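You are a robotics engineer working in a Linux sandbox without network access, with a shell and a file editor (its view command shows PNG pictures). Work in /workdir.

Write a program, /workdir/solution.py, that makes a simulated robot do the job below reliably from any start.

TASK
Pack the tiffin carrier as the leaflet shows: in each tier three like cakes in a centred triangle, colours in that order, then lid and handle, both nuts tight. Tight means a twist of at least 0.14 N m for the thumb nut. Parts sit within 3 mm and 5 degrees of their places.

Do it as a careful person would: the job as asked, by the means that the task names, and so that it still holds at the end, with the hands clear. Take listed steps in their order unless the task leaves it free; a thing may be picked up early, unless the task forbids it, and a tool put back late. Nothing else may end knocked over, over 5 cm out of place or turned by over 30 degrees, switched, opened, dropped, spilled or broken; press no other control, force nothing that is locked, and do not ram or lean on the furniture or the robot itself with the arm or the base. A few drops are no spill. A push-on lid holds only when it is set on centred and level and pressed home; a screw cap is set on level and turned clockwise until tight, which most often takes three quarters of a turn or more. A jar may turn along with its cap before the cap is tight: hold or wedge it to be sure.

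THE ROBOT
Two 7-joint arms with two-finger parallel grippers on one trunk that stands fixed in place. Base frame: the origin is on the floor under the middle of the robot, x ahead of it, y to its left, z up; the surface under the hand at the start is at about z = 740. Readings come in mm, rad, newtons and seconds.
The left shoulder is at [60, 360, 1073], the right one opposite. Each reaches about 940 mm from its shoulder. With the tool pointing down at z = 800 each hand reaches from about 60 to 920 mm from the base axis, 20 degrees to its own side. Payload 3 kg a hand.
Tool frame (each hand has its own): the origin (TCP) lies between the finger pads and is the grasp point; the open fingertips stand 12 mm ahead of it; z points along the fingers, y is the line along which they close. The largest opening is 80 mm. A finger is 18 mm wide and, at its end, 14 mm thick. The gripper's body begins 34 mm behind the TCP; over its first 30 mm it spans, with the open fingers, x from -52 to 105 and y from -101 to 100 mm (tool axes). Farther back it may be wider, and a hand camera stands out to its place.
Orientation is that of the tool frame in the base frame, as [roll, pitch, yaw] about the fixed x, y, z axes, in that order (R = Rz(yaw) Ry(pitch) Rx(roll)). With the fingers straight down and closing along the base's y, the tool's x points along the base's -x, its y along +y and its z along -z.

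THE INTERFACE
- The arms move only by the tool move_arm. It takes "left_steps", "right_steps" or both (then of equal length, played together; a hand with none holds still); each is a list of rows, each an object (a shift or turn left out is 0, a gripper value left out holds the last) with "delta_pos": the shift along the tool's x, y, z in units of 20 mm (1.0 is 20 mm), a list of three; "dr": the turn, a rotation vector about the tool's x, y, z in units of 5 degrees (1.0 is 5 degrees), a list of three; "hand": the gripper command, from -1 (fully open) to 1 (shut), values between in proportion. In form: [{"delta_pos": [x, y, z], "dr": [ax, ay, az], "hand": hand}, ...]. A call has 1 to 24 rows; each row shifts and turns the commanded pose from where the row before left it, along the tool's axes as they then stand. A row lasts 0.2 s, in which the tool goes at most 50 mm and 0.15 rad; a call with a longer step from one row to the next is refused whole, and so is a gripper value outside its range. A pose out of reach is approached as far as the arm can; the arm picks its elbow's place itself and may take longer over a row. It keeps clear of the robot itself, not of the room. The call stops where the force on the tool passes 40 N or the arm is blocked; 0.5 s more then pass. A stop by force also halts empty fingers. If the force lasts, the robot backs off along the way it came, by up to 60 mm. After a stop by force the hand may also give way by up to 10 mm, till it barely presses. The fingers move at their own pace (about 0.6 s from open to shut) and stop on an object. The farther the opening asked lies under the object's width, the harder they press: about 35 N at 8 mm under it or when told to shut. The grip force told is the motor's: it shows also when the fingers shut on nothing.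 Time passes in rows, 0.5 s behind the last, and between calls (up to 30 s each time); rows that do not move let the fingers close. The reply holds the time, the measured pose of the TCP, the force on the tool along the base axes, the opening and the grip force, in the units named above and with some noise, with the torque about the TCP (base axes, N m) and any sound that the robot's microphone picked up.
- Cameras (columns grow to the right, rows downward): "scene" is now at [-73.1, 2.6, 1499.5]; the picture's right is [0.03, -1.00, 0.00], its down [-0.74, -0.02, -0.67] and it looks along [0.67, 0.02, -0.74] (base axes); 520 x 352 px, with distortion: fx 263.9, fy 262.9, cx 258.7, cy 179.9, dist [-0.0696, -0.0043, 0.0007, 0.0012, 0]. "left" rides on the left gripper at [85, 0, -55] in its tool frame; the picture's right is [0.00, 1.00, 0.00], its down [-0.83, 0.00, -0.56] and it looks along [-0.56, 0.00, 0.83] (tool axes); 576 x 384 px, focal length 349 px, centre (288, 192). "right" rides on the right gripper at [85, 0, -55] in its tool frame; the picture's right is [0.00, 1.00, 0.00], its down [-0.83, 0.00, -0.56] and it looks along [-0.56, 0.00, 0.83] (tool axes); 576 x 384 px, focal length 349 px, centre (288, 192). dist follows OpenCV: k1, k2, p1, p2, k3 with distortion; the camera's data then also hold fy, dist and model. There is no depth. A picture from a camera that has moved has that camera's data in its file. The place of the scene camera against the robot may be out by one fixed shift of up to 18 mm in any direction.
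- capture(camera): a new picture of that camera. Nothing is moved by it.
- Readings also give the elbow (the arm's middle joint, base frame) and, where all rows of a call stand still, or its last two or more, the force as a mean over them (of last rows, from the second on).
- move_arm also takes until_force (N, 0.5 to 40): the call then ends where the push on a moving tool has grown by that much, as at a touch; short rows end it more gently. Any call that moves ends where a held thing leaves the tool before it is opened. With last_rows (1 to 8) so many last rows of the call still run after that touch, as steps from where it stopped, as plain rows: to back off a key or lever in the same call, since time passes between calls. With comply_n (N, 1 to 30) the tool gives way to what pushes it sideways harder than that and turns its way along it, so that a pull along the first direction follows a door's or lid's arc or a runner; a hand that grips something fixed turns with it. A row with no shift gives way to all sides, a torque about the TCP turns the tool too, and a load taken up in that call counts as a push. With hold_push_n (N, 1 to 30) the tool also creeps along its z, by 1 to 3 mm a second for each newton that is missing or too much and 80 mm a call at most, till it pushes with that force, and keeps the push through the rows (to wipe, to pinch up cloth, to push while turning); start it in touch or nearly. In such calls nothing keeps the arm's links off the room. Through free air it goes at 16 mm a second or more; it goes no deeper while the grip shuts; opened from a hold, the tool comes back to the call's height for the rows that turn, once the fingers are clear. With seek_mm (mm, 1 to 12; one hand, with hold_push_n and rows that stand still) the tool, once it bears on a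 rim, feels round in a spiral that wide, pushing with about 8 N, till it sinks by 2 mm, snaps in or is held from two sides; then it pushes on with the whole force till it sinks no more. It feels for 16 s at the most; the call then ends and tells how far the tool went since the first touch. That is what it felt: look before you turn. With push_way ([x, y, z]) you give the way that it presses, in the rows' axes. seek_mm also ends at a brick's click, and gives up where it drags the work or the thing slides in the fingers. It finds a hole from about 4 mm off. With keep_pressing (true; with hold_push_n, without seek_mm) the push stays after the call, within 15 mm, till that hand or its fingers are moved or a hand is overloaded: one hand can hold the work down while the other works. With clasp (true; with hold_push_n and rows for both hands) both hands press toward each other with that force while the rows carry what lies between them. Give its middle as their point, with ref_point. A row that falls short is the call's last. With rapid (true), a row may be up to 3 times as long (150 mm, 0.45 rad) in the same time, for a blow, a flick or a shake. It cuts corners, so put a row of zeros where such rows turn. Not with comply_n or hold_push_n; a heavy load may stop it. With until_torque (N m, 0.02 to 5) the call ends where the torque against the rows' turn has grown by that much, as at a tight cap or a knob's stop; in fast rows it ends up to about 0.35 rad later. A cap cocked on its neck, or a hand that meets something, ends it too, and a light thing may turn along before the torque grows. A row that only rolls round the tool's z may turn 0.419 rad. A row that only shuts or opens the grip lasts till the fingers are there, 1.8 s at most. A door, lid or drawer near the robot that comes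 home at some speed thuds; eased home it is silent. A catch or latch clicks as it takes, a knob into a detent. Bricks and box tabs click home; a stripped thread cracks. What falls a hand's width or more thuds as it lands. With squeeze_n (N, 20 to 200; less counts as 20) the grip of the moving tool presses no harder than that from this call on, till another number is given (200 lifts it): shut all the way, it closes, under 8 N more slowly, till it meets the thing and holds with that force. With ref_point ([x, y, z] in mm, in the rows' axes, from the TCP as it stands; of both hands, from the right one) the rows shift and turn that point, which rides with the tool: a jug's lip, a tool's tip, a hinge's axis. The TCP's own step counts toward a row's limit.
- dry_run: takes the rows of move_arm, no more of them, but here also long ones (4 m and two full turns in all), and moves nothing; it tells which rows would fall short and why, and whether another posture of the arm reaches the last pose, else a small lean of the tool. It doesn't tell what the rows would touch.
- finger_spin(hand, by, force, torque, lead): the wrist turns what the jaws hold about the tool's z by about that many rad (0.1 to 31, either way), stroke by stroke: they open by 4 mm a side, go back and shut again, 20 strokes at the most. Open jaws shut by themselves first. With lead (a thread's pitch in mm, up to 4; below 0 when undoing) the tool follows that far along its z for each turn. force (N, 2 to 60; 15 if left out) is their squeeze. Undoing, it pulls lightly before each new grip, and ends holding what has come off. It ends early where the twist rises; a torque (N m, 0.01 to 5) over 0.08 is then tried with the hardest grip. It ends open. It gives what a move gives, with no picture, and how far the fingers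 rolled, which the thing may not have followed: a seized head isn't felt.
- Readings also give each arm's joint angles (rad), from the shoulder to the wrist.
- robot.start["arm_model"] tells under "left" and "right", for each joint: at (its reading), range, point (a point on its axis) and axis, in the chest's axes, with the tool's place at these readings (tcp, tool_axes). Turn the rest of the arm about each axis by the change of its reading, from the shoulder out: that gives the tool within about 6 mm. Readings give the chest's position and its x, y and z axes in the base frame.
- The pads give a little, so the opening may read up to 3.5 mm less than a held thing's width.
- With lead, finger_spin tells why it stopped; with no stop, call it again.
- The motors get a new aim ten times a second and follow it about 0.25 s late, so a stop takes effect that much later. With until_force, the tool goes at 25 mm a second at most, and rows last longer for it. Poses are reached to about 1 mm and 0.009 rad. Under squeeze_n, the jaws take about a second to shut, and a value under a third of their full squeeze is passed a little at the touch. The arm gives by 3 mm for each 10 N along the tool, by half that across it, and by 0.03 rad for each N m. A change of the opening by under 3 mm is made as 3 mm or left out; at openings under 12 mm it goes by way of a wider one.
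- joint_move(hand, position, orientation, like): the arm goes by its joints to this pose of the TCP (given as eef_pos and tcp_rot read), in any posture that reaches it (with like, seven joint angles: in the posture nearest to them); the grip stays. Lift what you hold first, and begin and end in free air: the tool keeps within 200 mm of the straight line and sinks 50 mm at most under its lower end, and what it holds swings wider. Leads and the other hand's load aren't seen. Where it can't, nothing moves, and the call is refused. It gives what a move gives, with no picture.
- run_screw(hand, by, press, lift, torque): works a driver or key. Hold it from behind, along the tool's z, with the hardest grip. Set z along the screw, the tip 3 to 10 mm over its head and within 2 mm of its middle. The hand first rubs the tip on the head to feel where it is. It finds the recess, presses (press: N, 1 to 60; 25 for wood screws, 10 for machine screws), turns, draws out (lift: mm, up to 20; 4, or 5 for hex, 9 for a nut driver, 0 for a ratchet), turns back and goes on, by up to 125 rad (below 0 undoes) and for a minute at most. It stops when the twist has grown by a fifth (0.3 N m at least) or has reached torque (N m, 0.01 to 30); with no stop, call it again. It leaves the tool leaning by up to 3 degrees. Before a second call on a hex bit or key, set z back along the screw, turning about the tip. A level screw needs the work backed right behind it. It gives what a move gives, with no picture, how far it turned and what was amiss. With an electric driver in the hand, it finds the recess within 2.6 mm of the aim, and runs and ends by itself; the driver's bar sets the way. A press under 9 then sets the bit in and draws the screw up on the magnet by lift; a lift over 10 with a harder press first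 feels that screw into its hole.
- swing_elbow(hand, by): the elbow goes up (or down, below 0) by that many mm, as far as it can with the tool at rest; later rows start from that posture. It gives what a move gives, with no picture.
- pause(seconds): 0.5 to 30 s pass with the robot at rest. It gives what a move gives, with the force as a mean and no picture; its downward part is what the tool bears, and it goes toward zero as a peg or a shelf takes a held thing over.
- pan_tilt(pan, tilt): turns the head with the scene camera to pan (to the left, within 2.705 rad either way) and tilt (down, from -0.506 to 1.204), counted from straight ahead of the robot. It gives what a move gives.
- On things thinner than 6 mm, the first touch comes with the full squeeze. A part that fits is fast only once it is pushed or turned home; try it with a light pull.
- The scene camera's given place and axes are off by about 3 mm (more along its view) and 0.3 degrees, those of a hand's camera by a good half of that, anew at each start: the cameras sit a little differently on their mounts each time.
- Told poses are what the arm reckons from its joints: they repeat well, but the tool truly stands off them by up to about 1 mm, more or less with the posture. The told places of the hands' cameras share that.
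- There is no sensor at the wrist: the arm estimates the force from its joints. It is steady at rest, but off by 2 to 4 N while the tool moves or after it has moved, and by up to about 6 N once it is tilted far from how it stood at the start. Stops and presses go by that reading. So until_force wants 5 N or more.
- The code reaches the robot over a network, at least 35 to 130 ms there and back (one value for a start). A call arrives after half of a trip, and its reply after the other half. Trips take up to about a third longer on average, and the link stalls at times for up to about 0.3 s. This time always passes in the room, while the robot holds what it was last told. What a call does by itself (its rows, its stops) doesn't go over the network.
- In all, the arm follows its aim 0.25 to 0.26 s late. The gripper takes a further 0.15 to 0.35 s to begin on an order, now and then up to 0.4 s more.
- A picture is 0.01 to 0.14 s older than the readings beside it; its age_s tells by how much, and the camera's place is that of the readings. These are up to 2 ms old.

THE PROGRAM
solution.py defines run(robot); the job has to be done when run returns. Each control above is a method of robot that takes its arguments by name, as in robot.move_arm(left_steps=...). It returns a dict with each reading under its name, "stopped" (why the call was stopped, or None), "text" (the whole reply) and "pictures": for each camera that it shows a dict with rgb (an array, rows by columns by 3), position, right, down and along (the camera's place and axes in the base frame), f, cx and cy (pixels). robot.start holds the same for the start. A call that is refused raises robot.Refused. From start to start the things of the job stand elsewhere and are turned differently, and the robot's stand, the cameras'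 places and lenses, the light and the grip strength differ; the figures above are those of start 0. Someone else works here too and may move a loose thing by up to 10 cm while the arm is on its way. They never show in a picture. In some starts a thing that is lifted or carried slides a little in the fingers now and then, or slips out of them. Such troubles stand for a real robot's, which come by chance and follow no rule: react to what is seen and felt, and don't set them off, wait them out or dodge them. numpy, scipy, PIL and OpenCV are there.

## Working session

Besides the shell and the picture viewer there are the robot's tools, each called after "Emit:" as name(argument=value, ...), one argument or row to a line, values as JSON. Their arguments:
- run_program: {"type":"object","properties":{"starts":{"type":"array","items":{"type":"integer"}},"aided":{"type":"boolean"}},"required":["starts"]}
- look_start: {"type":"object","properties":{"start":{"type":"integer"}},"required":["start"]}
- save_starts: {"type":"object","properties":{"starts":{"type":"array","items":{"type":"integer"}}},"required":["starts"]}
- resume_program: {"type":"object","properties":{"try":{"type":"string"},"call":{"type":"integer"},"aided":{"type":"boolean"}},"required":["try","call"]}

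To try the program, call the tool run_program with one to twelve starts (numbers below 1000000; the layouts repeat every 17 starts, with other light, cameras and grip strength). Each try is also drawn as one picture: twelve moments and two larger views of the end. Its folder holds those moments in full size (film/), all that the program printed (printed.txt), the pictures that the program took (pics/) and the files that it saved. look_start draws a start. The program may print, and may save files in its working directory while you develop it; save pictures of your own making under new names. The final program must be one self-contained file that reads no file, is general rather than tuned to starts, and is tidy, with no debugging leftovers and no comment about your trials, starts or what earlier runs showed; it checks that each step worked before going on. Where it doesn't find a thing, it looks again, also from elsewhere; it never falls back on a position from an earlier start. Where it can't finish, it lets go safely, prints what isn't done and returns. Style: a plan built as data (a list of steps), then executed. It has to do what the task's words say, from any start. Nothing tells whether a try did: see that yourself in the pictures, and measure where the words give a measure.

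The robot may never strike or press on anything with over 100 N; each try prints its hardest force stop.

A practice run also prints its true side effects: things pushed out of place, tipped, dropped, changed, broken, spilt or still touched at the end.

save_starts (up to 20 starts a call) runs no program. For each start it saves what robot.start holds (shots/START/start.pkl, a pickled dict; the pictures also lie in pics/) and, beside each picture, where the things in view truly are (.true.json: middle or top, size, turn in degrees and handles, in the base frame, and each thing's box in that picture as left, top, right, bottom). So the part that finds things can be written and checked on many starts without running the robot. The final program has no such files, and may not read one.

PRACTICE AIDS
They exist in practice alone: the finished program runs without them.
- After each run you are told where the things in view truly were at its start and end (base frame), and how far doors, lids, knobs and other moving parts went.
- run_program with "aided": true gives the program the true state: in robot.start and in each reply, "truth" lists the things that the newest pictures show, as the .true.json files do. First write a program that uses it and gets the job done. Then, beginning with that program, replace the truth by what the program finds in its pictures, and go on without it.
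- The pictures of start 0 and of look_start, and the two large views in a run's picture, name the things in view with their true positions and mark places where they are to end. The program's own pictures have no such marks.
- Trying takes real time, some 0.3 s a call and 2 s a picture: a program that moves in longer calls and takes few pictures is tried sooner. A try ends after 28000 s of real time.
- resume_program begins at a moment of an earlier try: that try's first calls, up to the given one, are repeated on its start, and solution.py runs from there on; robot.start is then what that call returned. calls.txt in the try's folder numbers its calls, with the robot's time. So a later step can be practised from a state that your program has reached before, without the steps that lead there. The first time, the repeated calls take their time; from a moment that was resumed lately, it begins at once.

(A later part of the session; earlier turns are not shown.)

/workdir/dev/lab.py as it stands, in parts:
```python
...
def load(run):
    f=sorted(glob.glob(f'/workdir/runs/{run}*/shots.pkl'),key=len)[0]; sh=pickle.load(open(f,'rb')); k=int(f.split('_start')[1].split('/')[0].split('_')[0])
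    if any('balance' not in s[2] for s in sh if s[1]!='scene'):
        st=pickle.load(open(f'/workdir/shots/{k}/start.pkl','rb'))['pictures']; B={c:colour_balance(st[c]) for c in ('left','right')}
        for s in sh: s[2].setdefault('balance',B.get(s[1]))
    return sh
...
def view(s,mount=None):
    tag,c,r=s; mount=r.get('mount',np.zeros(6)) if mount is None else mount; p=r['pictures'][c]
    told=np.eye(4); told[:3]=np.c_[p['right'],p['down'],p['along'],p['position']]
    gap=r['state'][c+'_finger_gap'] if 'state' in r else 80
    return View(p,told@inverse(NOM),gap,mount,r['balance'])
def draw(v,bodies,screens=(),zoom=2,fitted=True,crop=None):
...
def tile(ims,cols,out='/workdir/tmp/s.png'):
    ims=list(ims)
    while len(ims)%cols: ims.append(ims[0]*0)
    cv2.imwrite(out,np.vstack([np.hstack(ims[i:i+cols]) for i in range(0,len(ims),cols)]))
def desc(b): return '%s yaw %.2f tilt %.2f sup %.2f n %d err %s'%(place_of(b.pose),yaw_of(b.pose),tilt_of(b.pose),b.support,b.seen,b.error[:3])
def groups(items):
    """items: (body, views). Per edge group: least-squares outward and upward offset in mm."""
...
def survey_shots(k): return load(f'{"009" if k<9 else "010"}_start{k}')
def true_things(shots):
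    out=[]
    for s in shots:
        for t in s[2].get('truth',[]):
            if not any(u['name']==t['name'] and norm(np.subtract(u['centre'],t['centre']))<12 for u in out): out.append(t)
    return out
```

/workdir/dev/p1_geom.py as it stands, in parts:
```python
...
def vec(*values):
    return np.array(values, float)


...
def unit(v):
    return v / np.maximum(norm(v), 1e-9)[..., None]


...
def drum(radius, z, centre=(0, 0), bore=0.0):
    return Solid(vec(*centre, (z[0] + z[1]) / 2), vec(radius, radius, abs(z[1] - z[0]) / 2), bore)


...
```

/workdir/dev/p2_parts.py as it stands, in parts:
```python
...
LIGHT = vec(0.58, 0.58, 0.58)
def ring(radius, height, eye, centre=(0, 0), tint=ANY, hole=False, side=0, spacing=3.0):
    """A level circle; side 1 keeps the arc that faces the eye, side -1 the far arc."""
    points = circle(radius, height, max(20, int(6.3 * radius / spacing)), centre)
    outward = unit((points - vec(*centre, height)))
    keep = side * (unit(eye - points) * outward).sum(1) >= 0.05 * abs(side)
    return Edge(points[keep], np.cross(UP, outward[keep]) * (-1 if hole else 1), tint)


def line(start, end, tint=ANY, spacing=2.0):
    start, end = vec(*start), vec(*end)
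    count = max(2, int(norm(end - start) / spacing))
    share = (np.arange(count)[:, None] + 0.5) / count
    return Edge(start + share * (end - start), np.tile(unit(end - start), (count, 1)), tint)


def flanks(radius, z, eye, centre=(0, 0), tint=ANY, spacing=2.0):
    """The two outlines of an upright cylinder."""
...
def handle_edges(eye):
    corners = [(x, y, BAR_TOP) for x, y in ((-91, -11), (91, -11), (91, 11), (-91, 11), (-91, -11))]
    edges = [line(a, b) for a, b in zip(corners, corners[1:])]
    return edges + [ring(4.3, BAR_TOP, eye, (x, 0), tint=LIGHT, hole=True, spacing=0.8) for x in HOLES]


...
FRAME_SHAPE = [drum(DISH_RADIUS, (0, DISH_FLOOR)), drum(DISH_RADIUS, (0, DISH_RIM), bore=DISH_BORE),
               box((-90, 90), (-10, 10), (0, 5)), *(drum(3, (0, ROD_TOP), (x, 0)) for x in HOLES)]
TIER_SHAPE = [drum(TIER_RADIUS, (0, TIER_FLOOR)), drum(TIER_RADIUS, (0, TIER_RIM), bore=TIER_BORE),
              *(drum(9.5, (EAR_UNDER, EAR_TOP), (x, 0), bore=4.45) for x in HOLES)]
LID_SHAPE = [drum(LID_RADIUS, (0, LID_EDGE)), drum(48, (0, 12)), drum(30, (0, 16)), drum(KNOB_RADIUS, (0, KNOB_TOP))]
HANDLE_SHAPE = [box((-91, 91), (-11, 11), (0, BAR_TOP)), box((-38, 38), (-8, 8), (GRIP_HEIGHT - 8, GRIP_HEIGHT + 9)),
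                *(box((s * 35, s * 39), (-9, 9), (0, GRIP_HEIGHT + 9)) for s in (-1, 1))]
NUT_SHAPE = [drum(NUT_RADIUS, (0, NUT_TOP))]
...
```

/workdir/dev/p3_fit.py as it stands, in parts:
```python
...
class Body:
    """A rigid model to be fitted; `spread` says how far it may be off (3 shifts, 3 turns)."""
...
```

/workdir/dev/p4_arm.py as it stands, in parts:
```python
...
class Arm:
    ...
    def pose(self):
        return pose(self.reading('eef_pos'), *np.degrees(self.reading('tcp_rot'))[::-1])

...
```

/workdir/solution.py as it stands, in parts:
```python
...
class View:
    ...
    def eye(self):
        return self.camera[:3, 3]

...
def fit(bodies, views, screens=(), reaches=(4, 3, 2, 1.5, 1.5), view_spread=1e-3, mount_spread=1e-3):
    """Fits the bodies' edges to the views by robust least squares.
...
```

View /workdir/tmp/s.png

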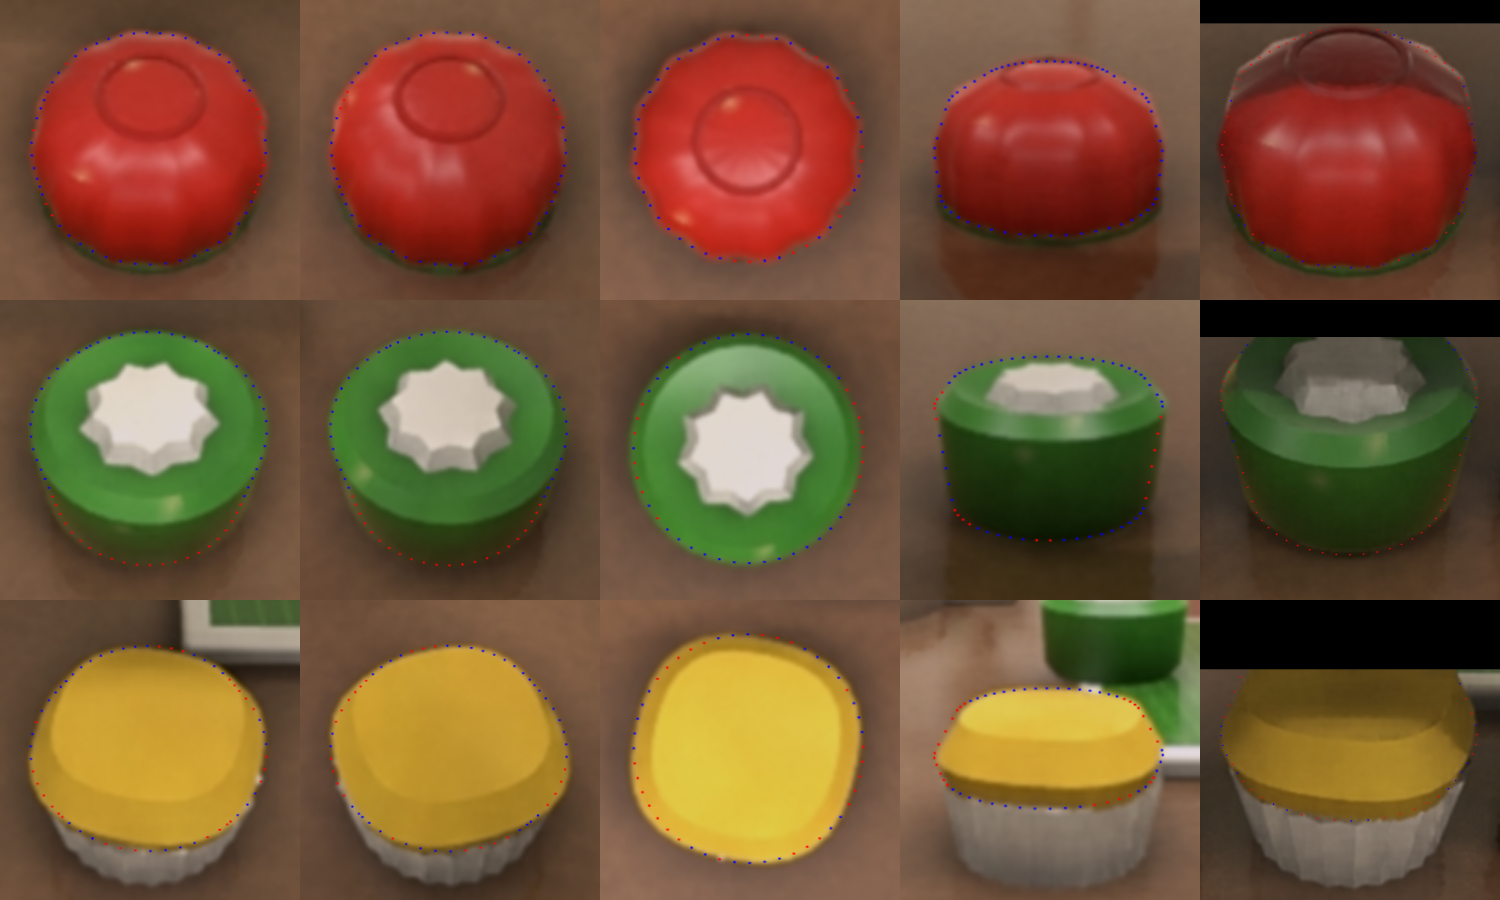

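```bash
cd /workdir; cat > tmp/t6.py <<'E'
exec(open('/workdir/dev/lab.py').read())
sh=load('005')
vs=[view(s) for s in sh[3:16]]
f=Body(frame_edges,FRAME_SHAPE,pose((602,39,740),-86),vec(5,5,.01,.05,.05,3)); t=Body(tier_edges,TIER_SHAPE,pose((657,280,740),-114),vec(5,5,.01,.05,.05,3))
m=fit([f,t],vs,reaches=(8,6,4,3,2,1.5,1.5),view_spread=.3,mount_spread=2); print(desc(f),desc(t),m[:3],np.degrees(m[3:]),sep='\n')
groups([(f,vs)]); groups([(t,vs)])
vs=[view(s,m) for s in sh[16:22]]
def le(eye): return [ring(65,6,eye,tint=vec(-.3,.9,.3)), ring(17,30,eye,tint=-LIGHT,side=-1,spacing=2), *flanks(16.5,(19,29),eye,tint=-LIGHT), ring(15.5,16,eye,tint=-LIGHT,side=1,spacing=2)]
b=Body(le,LID_SHAPE[:1]+[drum(15,(0,30))],pose((474,246,740)),vec(5,5,.01,.05,.05,.01)); fit([b],vs,reaches=(8,6,4,3,3),view_spread=.1); print(desc(b)); groups([(b,vs)])
ims=[draw(v,[b],zoom=3,crop=480) for v in (vs[2],vs[4],vs[5])]
vs=[view(s,m) for s in sh[27:29]]
b=Body(nut_edges,NUT_SHAPE,pose((813,286,740)),vec(5,5,.01,.05,.05,.01)); fit([b],vs,reaches=(6,4,3,2,2),view_spread=.1); print(desc(b)); groups([(b,vs)])
ims+=[draw(v,[b],zoom=3,crop=480) for v in vs]
I=[]
for k in (3,0,12,13,14,16,9):
    s=survey_shots(k); T=[t for t in true_things(s) if 'handle' in t['name']][0]; vs=[view(x) for x in s[:8] if x[1]=='left']
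    b=Body(handle_edges,HANDLE_SHAPE,pose((*T['centre'][:2],740),T['yaw']),vec(5,5,.01,.05,.05,3)); fit([b],vs,reaches=(4,3,2,2),view_spread=.5); I.append((b,vs))
    if k in (3,14,16): ims.append(draw(vs[3],[b],zoom=4,crop=480))
groups(I)
tile(ims,4)
E
python3 tmp/t6.py
```

```text
[601.62  38.72 740.  ] yaw -86.44 tilt 0.08 sup 0.91 n 2800 err [0.16 0.16 0.01]
[656.16 278.32 740.  ] yaw -113.72 tilt 0.08 sup 0.90 n 1796 err [0.15 0.16 0.01]
[-1.03  0.27  1.51]
[-0.03  0.09 -0.07]
 group 0 n 1060 out -0.06 up 0.08 inl 0.93 rms 0.25
 group 1 n 569 out -0.36 up -0.36 inl 0.96 rms 0.25
 group 2 n 71 out 0.92 up 0.17 inl 0.96 rms 0.28
 group 3 n 78 out -0.10 up -0.96 inl 0.99 rms 0.29
 group 4 n 87 out -0.25 up -0.21 inl 0.82 rms 0.18
 group 5 n 70 out -0.19 up -0.35 inl 0.66 rms 0.28
 group 6 n 59 out -0.26 up -0.66 inl 0.97 rms 0.25
 group 7 n 55 out 1.53 up -0.82 inl 0.98 rms 0.31
 group 8 n 256 out 0.12 up 0.01 inl 0.88 rms 0.40
 group 9 n 251 out 0.31 up -0.02 inl 0.86 rms 0.39
 group 13 n 201 out 0.40 up 0.03 inl 0.85 rms 0.42
 group 14 n 211 out -0.15 up 0.04 inl 0.92 rms 0.41
 group 10 n 68 out 0.08 up 0.01 inl 0.85 rms 0.24
 group 11 n 25 out -0.01 up -0.00 inl 0.96 rms 0.24
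 group 12 n 10 out -0.22 up -0.08 inl 1.00 rms 0.09
 group 15 n 10 out -0.28 up 0.00 inl 1.00 rms 0.21
 group 16 n 10 out -0.24 up -0.00 inl 1.00 rms 0.03
 group 0 n 242 out 0.09 up -0.03 inl 0.93 rms 0.28
 group 1 n 329 out -0.03 up -0.37 inl 0.92 rms 0.35
 group 2 n 590 out 0.12 up -0.01 inl 0.86 rms 0.28
 group 4 n 83 out 0.09 up -0.07 inl 0.64 rms 0.46
 group 5 n 109 out 0.09 up 0.11 inl 0.94 rms 0.25
 group 6 n 101 out -0.02 up 0.20 inl 0.94 rms 0.28
 group 3 n 100 out -0.05 up -0.06 inl 0.59 rms 0.41
 group 7 n 253 out 0.07 up -0.02 inl 0.95 rms 0.30
 group 8 n 192 out -0.05 up 0.01 inl 0.98 rms 0.38
[473.82 244.89 740.  ] yaw -0.00 tilt 0.09 sup 0.32 n 276 err [0.08 0.07 0.01]
 group 0 n 601 out 0.51 up 1.08 inl 0.63 rms 0.40
 group 1 n 97 out 0.28 up -0.83 inl 0.52 rms 0.41
 group 2 n 25 out 0.96 up -0.04 inl 0.56 rms 0.35
 group 3 n 25 out 0.44 up 0.01 inl 0.56 rms 0.53
 group 4 n 124 out -0.39 up -1.50 inl 0.17 rms 0.44
[812.26 285.25 740.  ] yaw -0.00 tilt 0.00 sup 0.95 n 144 err [0.11 0.11 0.01]
 group 0 n 106 out 0.11 up -0.14 inl 0.96 rms 0.43
 group 1 n 46 out -0.03 up -0.10 inl 1.00 rms 0.34
 group 0 n 1110 out 0.05 up -0.01 inl 1.00 rms 0.14
 group 2 n 937 out 0.07 up 0.06 inl 1.00 rms 0.24
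 group 3 n 153 out -0.63 up -1.14 inl 0.97 rms 0.36
 group 4 n 462 out 0.32 up -0.10 inl 0.98 rms 0.35
 group 1 n 157 out -0.10 up -0.09 inl 1.00 rms 0.27
 group 5 n 495 out 0.30 up 0.11 inl 0.99 rms 0.34
```

View /workdir/tmp/s.png

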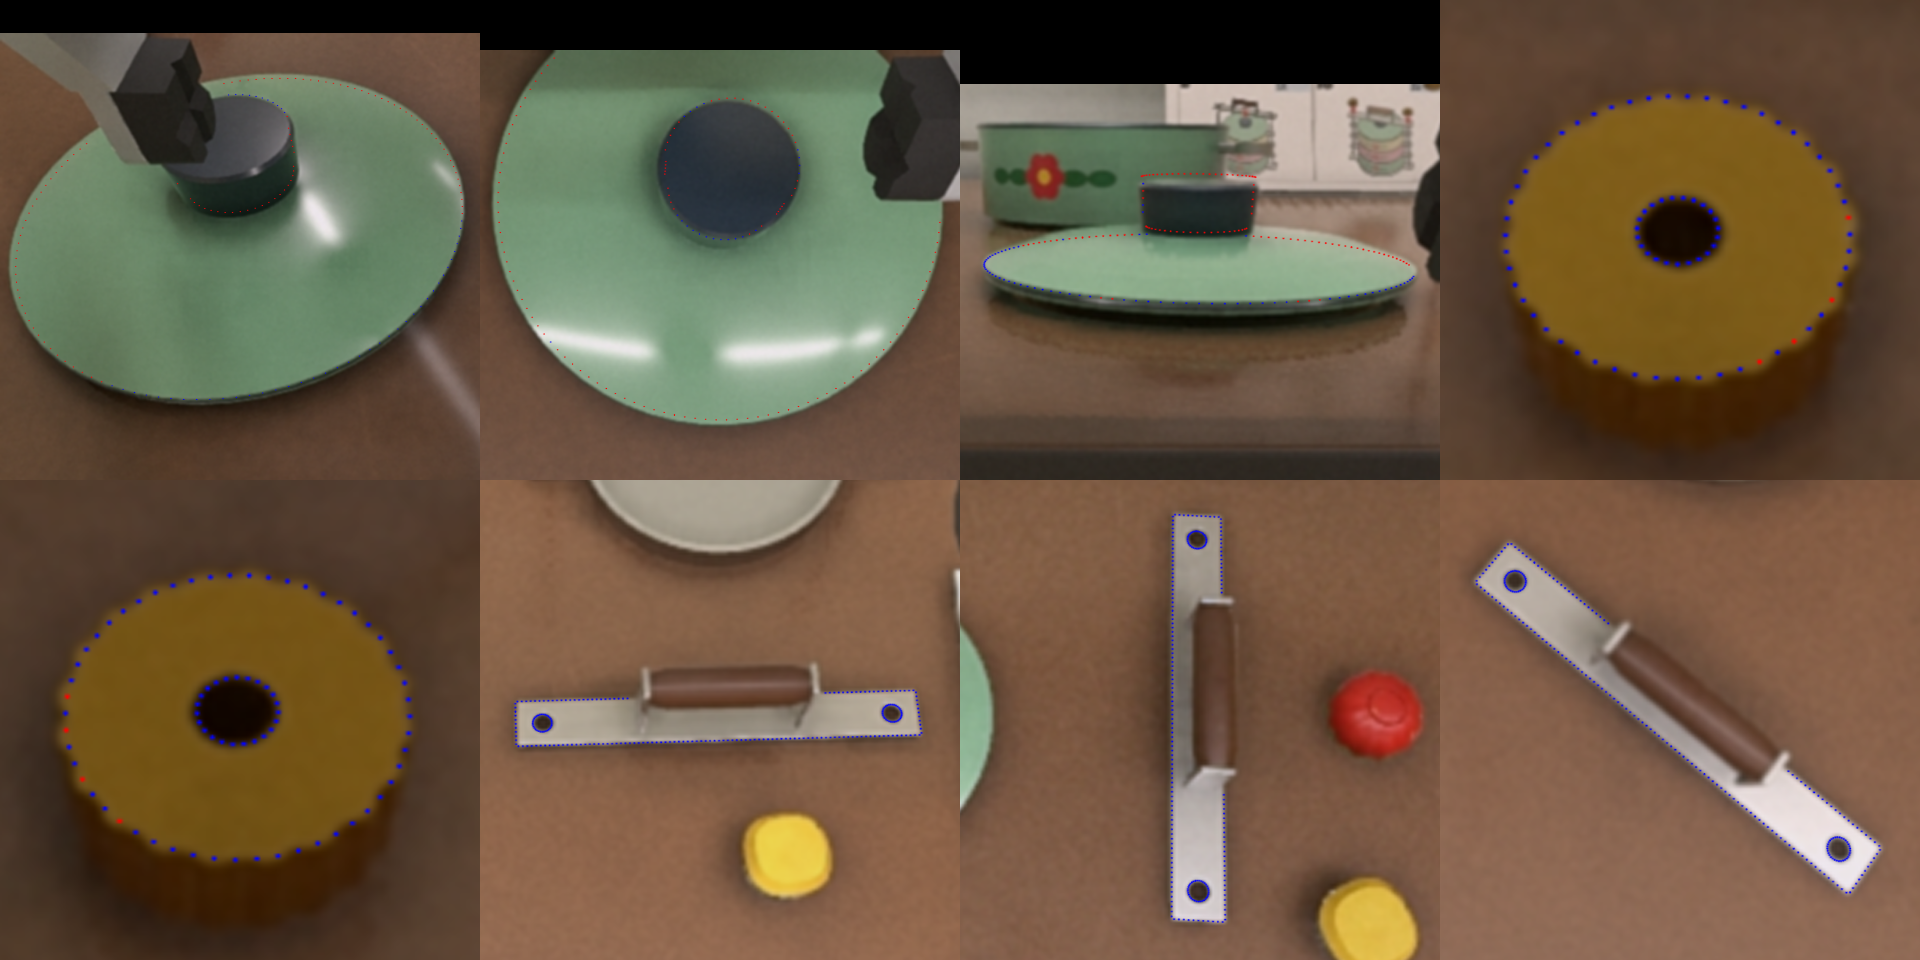

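```bash
cd /workdir; cat > tmp/t7.py <<'E'
exec(open('/workdir/dev/lab.py').read())
sh=load('005'); m=np.r_[-1.03,.27,1.51,np.radians([-.03,.09,-.07])]
vs=[view(s,m) for s in sh[16:22]]
def le(eye): return [ring(65.2,7,eye,tint=vec(-.3,.9,.3)), ring(17.5,29,eye,tint=-LIGHT,side=-1,spacing=2), *flanks(17,(18,27),eye,tint=-LIGHT), ring(16,15,eye,tint=-LIGHT,side=1,spacing=2)]
b=Body(le,[drum(65,(0,7)),drum(50,(0,11)),drum(15,(0,29))],pose((474,246,740)),vec(5,5,.01,.05,.05,.01)); fit([b],vs,reaches=(8,6,4,3,3),view_spread=.1); print(desc(b)); groups([(b,vs)])
I=[]
def he(eye):
    E=handle_edges(eye)
    for s in (-1,1):
        E+=[line((s*37,-8*s,42),(s*37,8*s,42),LIGHT,1),line((s*34,8*s,42),(s*34,-8*s,42),LIGHT,1)]
    a=unit(vec(0,eye[1],eye[2]-36)); n=np.cross(vec(1,0,0),a)
    E+=[line(vec(-15,0,36)-8*n,vec(15,0,36)-8*n),line(vec(15,0,36)+8*n,vec(-15,0,36)+8*n)]
    return E
for k in range(17):
    s=survey_shots(k); T=[t for t in true_things(s) if 'handle' in t['name']][0]; vs=[view(x) for x in s[:8]]
    b=Body(handle_edges,HANDLE_SHAPE,pose((*T['centre'][:2],740),T['yaw']),vec(5,5,.01,.05,.05,3)); fit([b],vs,reaches=(4,3,2,2),view_spread=2); b.edges=he; b.shape=HANDLE_SHAPE[:1]; I.append((b,vs))
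groups(I)
E
python3 tmp/t7.py
```

```text
[473.41 244.85 740.  ] yaw 0.00 tilt 0.03 sup 0.73 n 611 err [0.07 0.06 0.01]
 group 0 n 564 out 0.11 up 0.22 inl 0.82 rms 0.37
 group 1 n 103 out -0.01 up -0.01 inl 0.70 rms 0.47
 group 2 n 20 out 0.31 up 0.00 inl 0.80 rms 0.56
 group 3 n 20 out -0.04 up -0.00 inl 0.65 rms 0.48
 group 4 n 126 out 0.57 up 0.11 inl 0.83 rms 0.32
 group 0 n 4494 out 0.04 up -0.10 inl 0.95 rms 0.15
 group 2 n 5073 out 0.06 up 0.21 inl 0.86 rms 0.32
 group 3 n 577 out -0.05 up -0.04 inl 1.00 rms 0.13
 group 4 n 1700 out 0.39 up 0.04 inl 1.00 rms 0.23
 group 6 n 736 out 0.08 up -0.36 inl 0.88 rms 0.26
 group 7 n 731 out -0.13 up -0.26 inl 1.00 rms 0.25
 group 10 n 727 out -0.44 up -0.45 inl 0.97 rms 0.22
 group 11 n 676 out -0.43 up -1.24 inl 0.99 rms 0.21
 group 1 n 674 out -0.05 up -0.05 inl 1.00 rms 0.11
 group 5 n 1951 out 0.36 up -0.02 inl 1.00 rms 0.25
 group 8 n 747 out 0.00 up -0.26 inl 0.84 rms 0.24
 group 9 n 751 out -0.01 up -0.32 inl 0.99 rms 0.25
```

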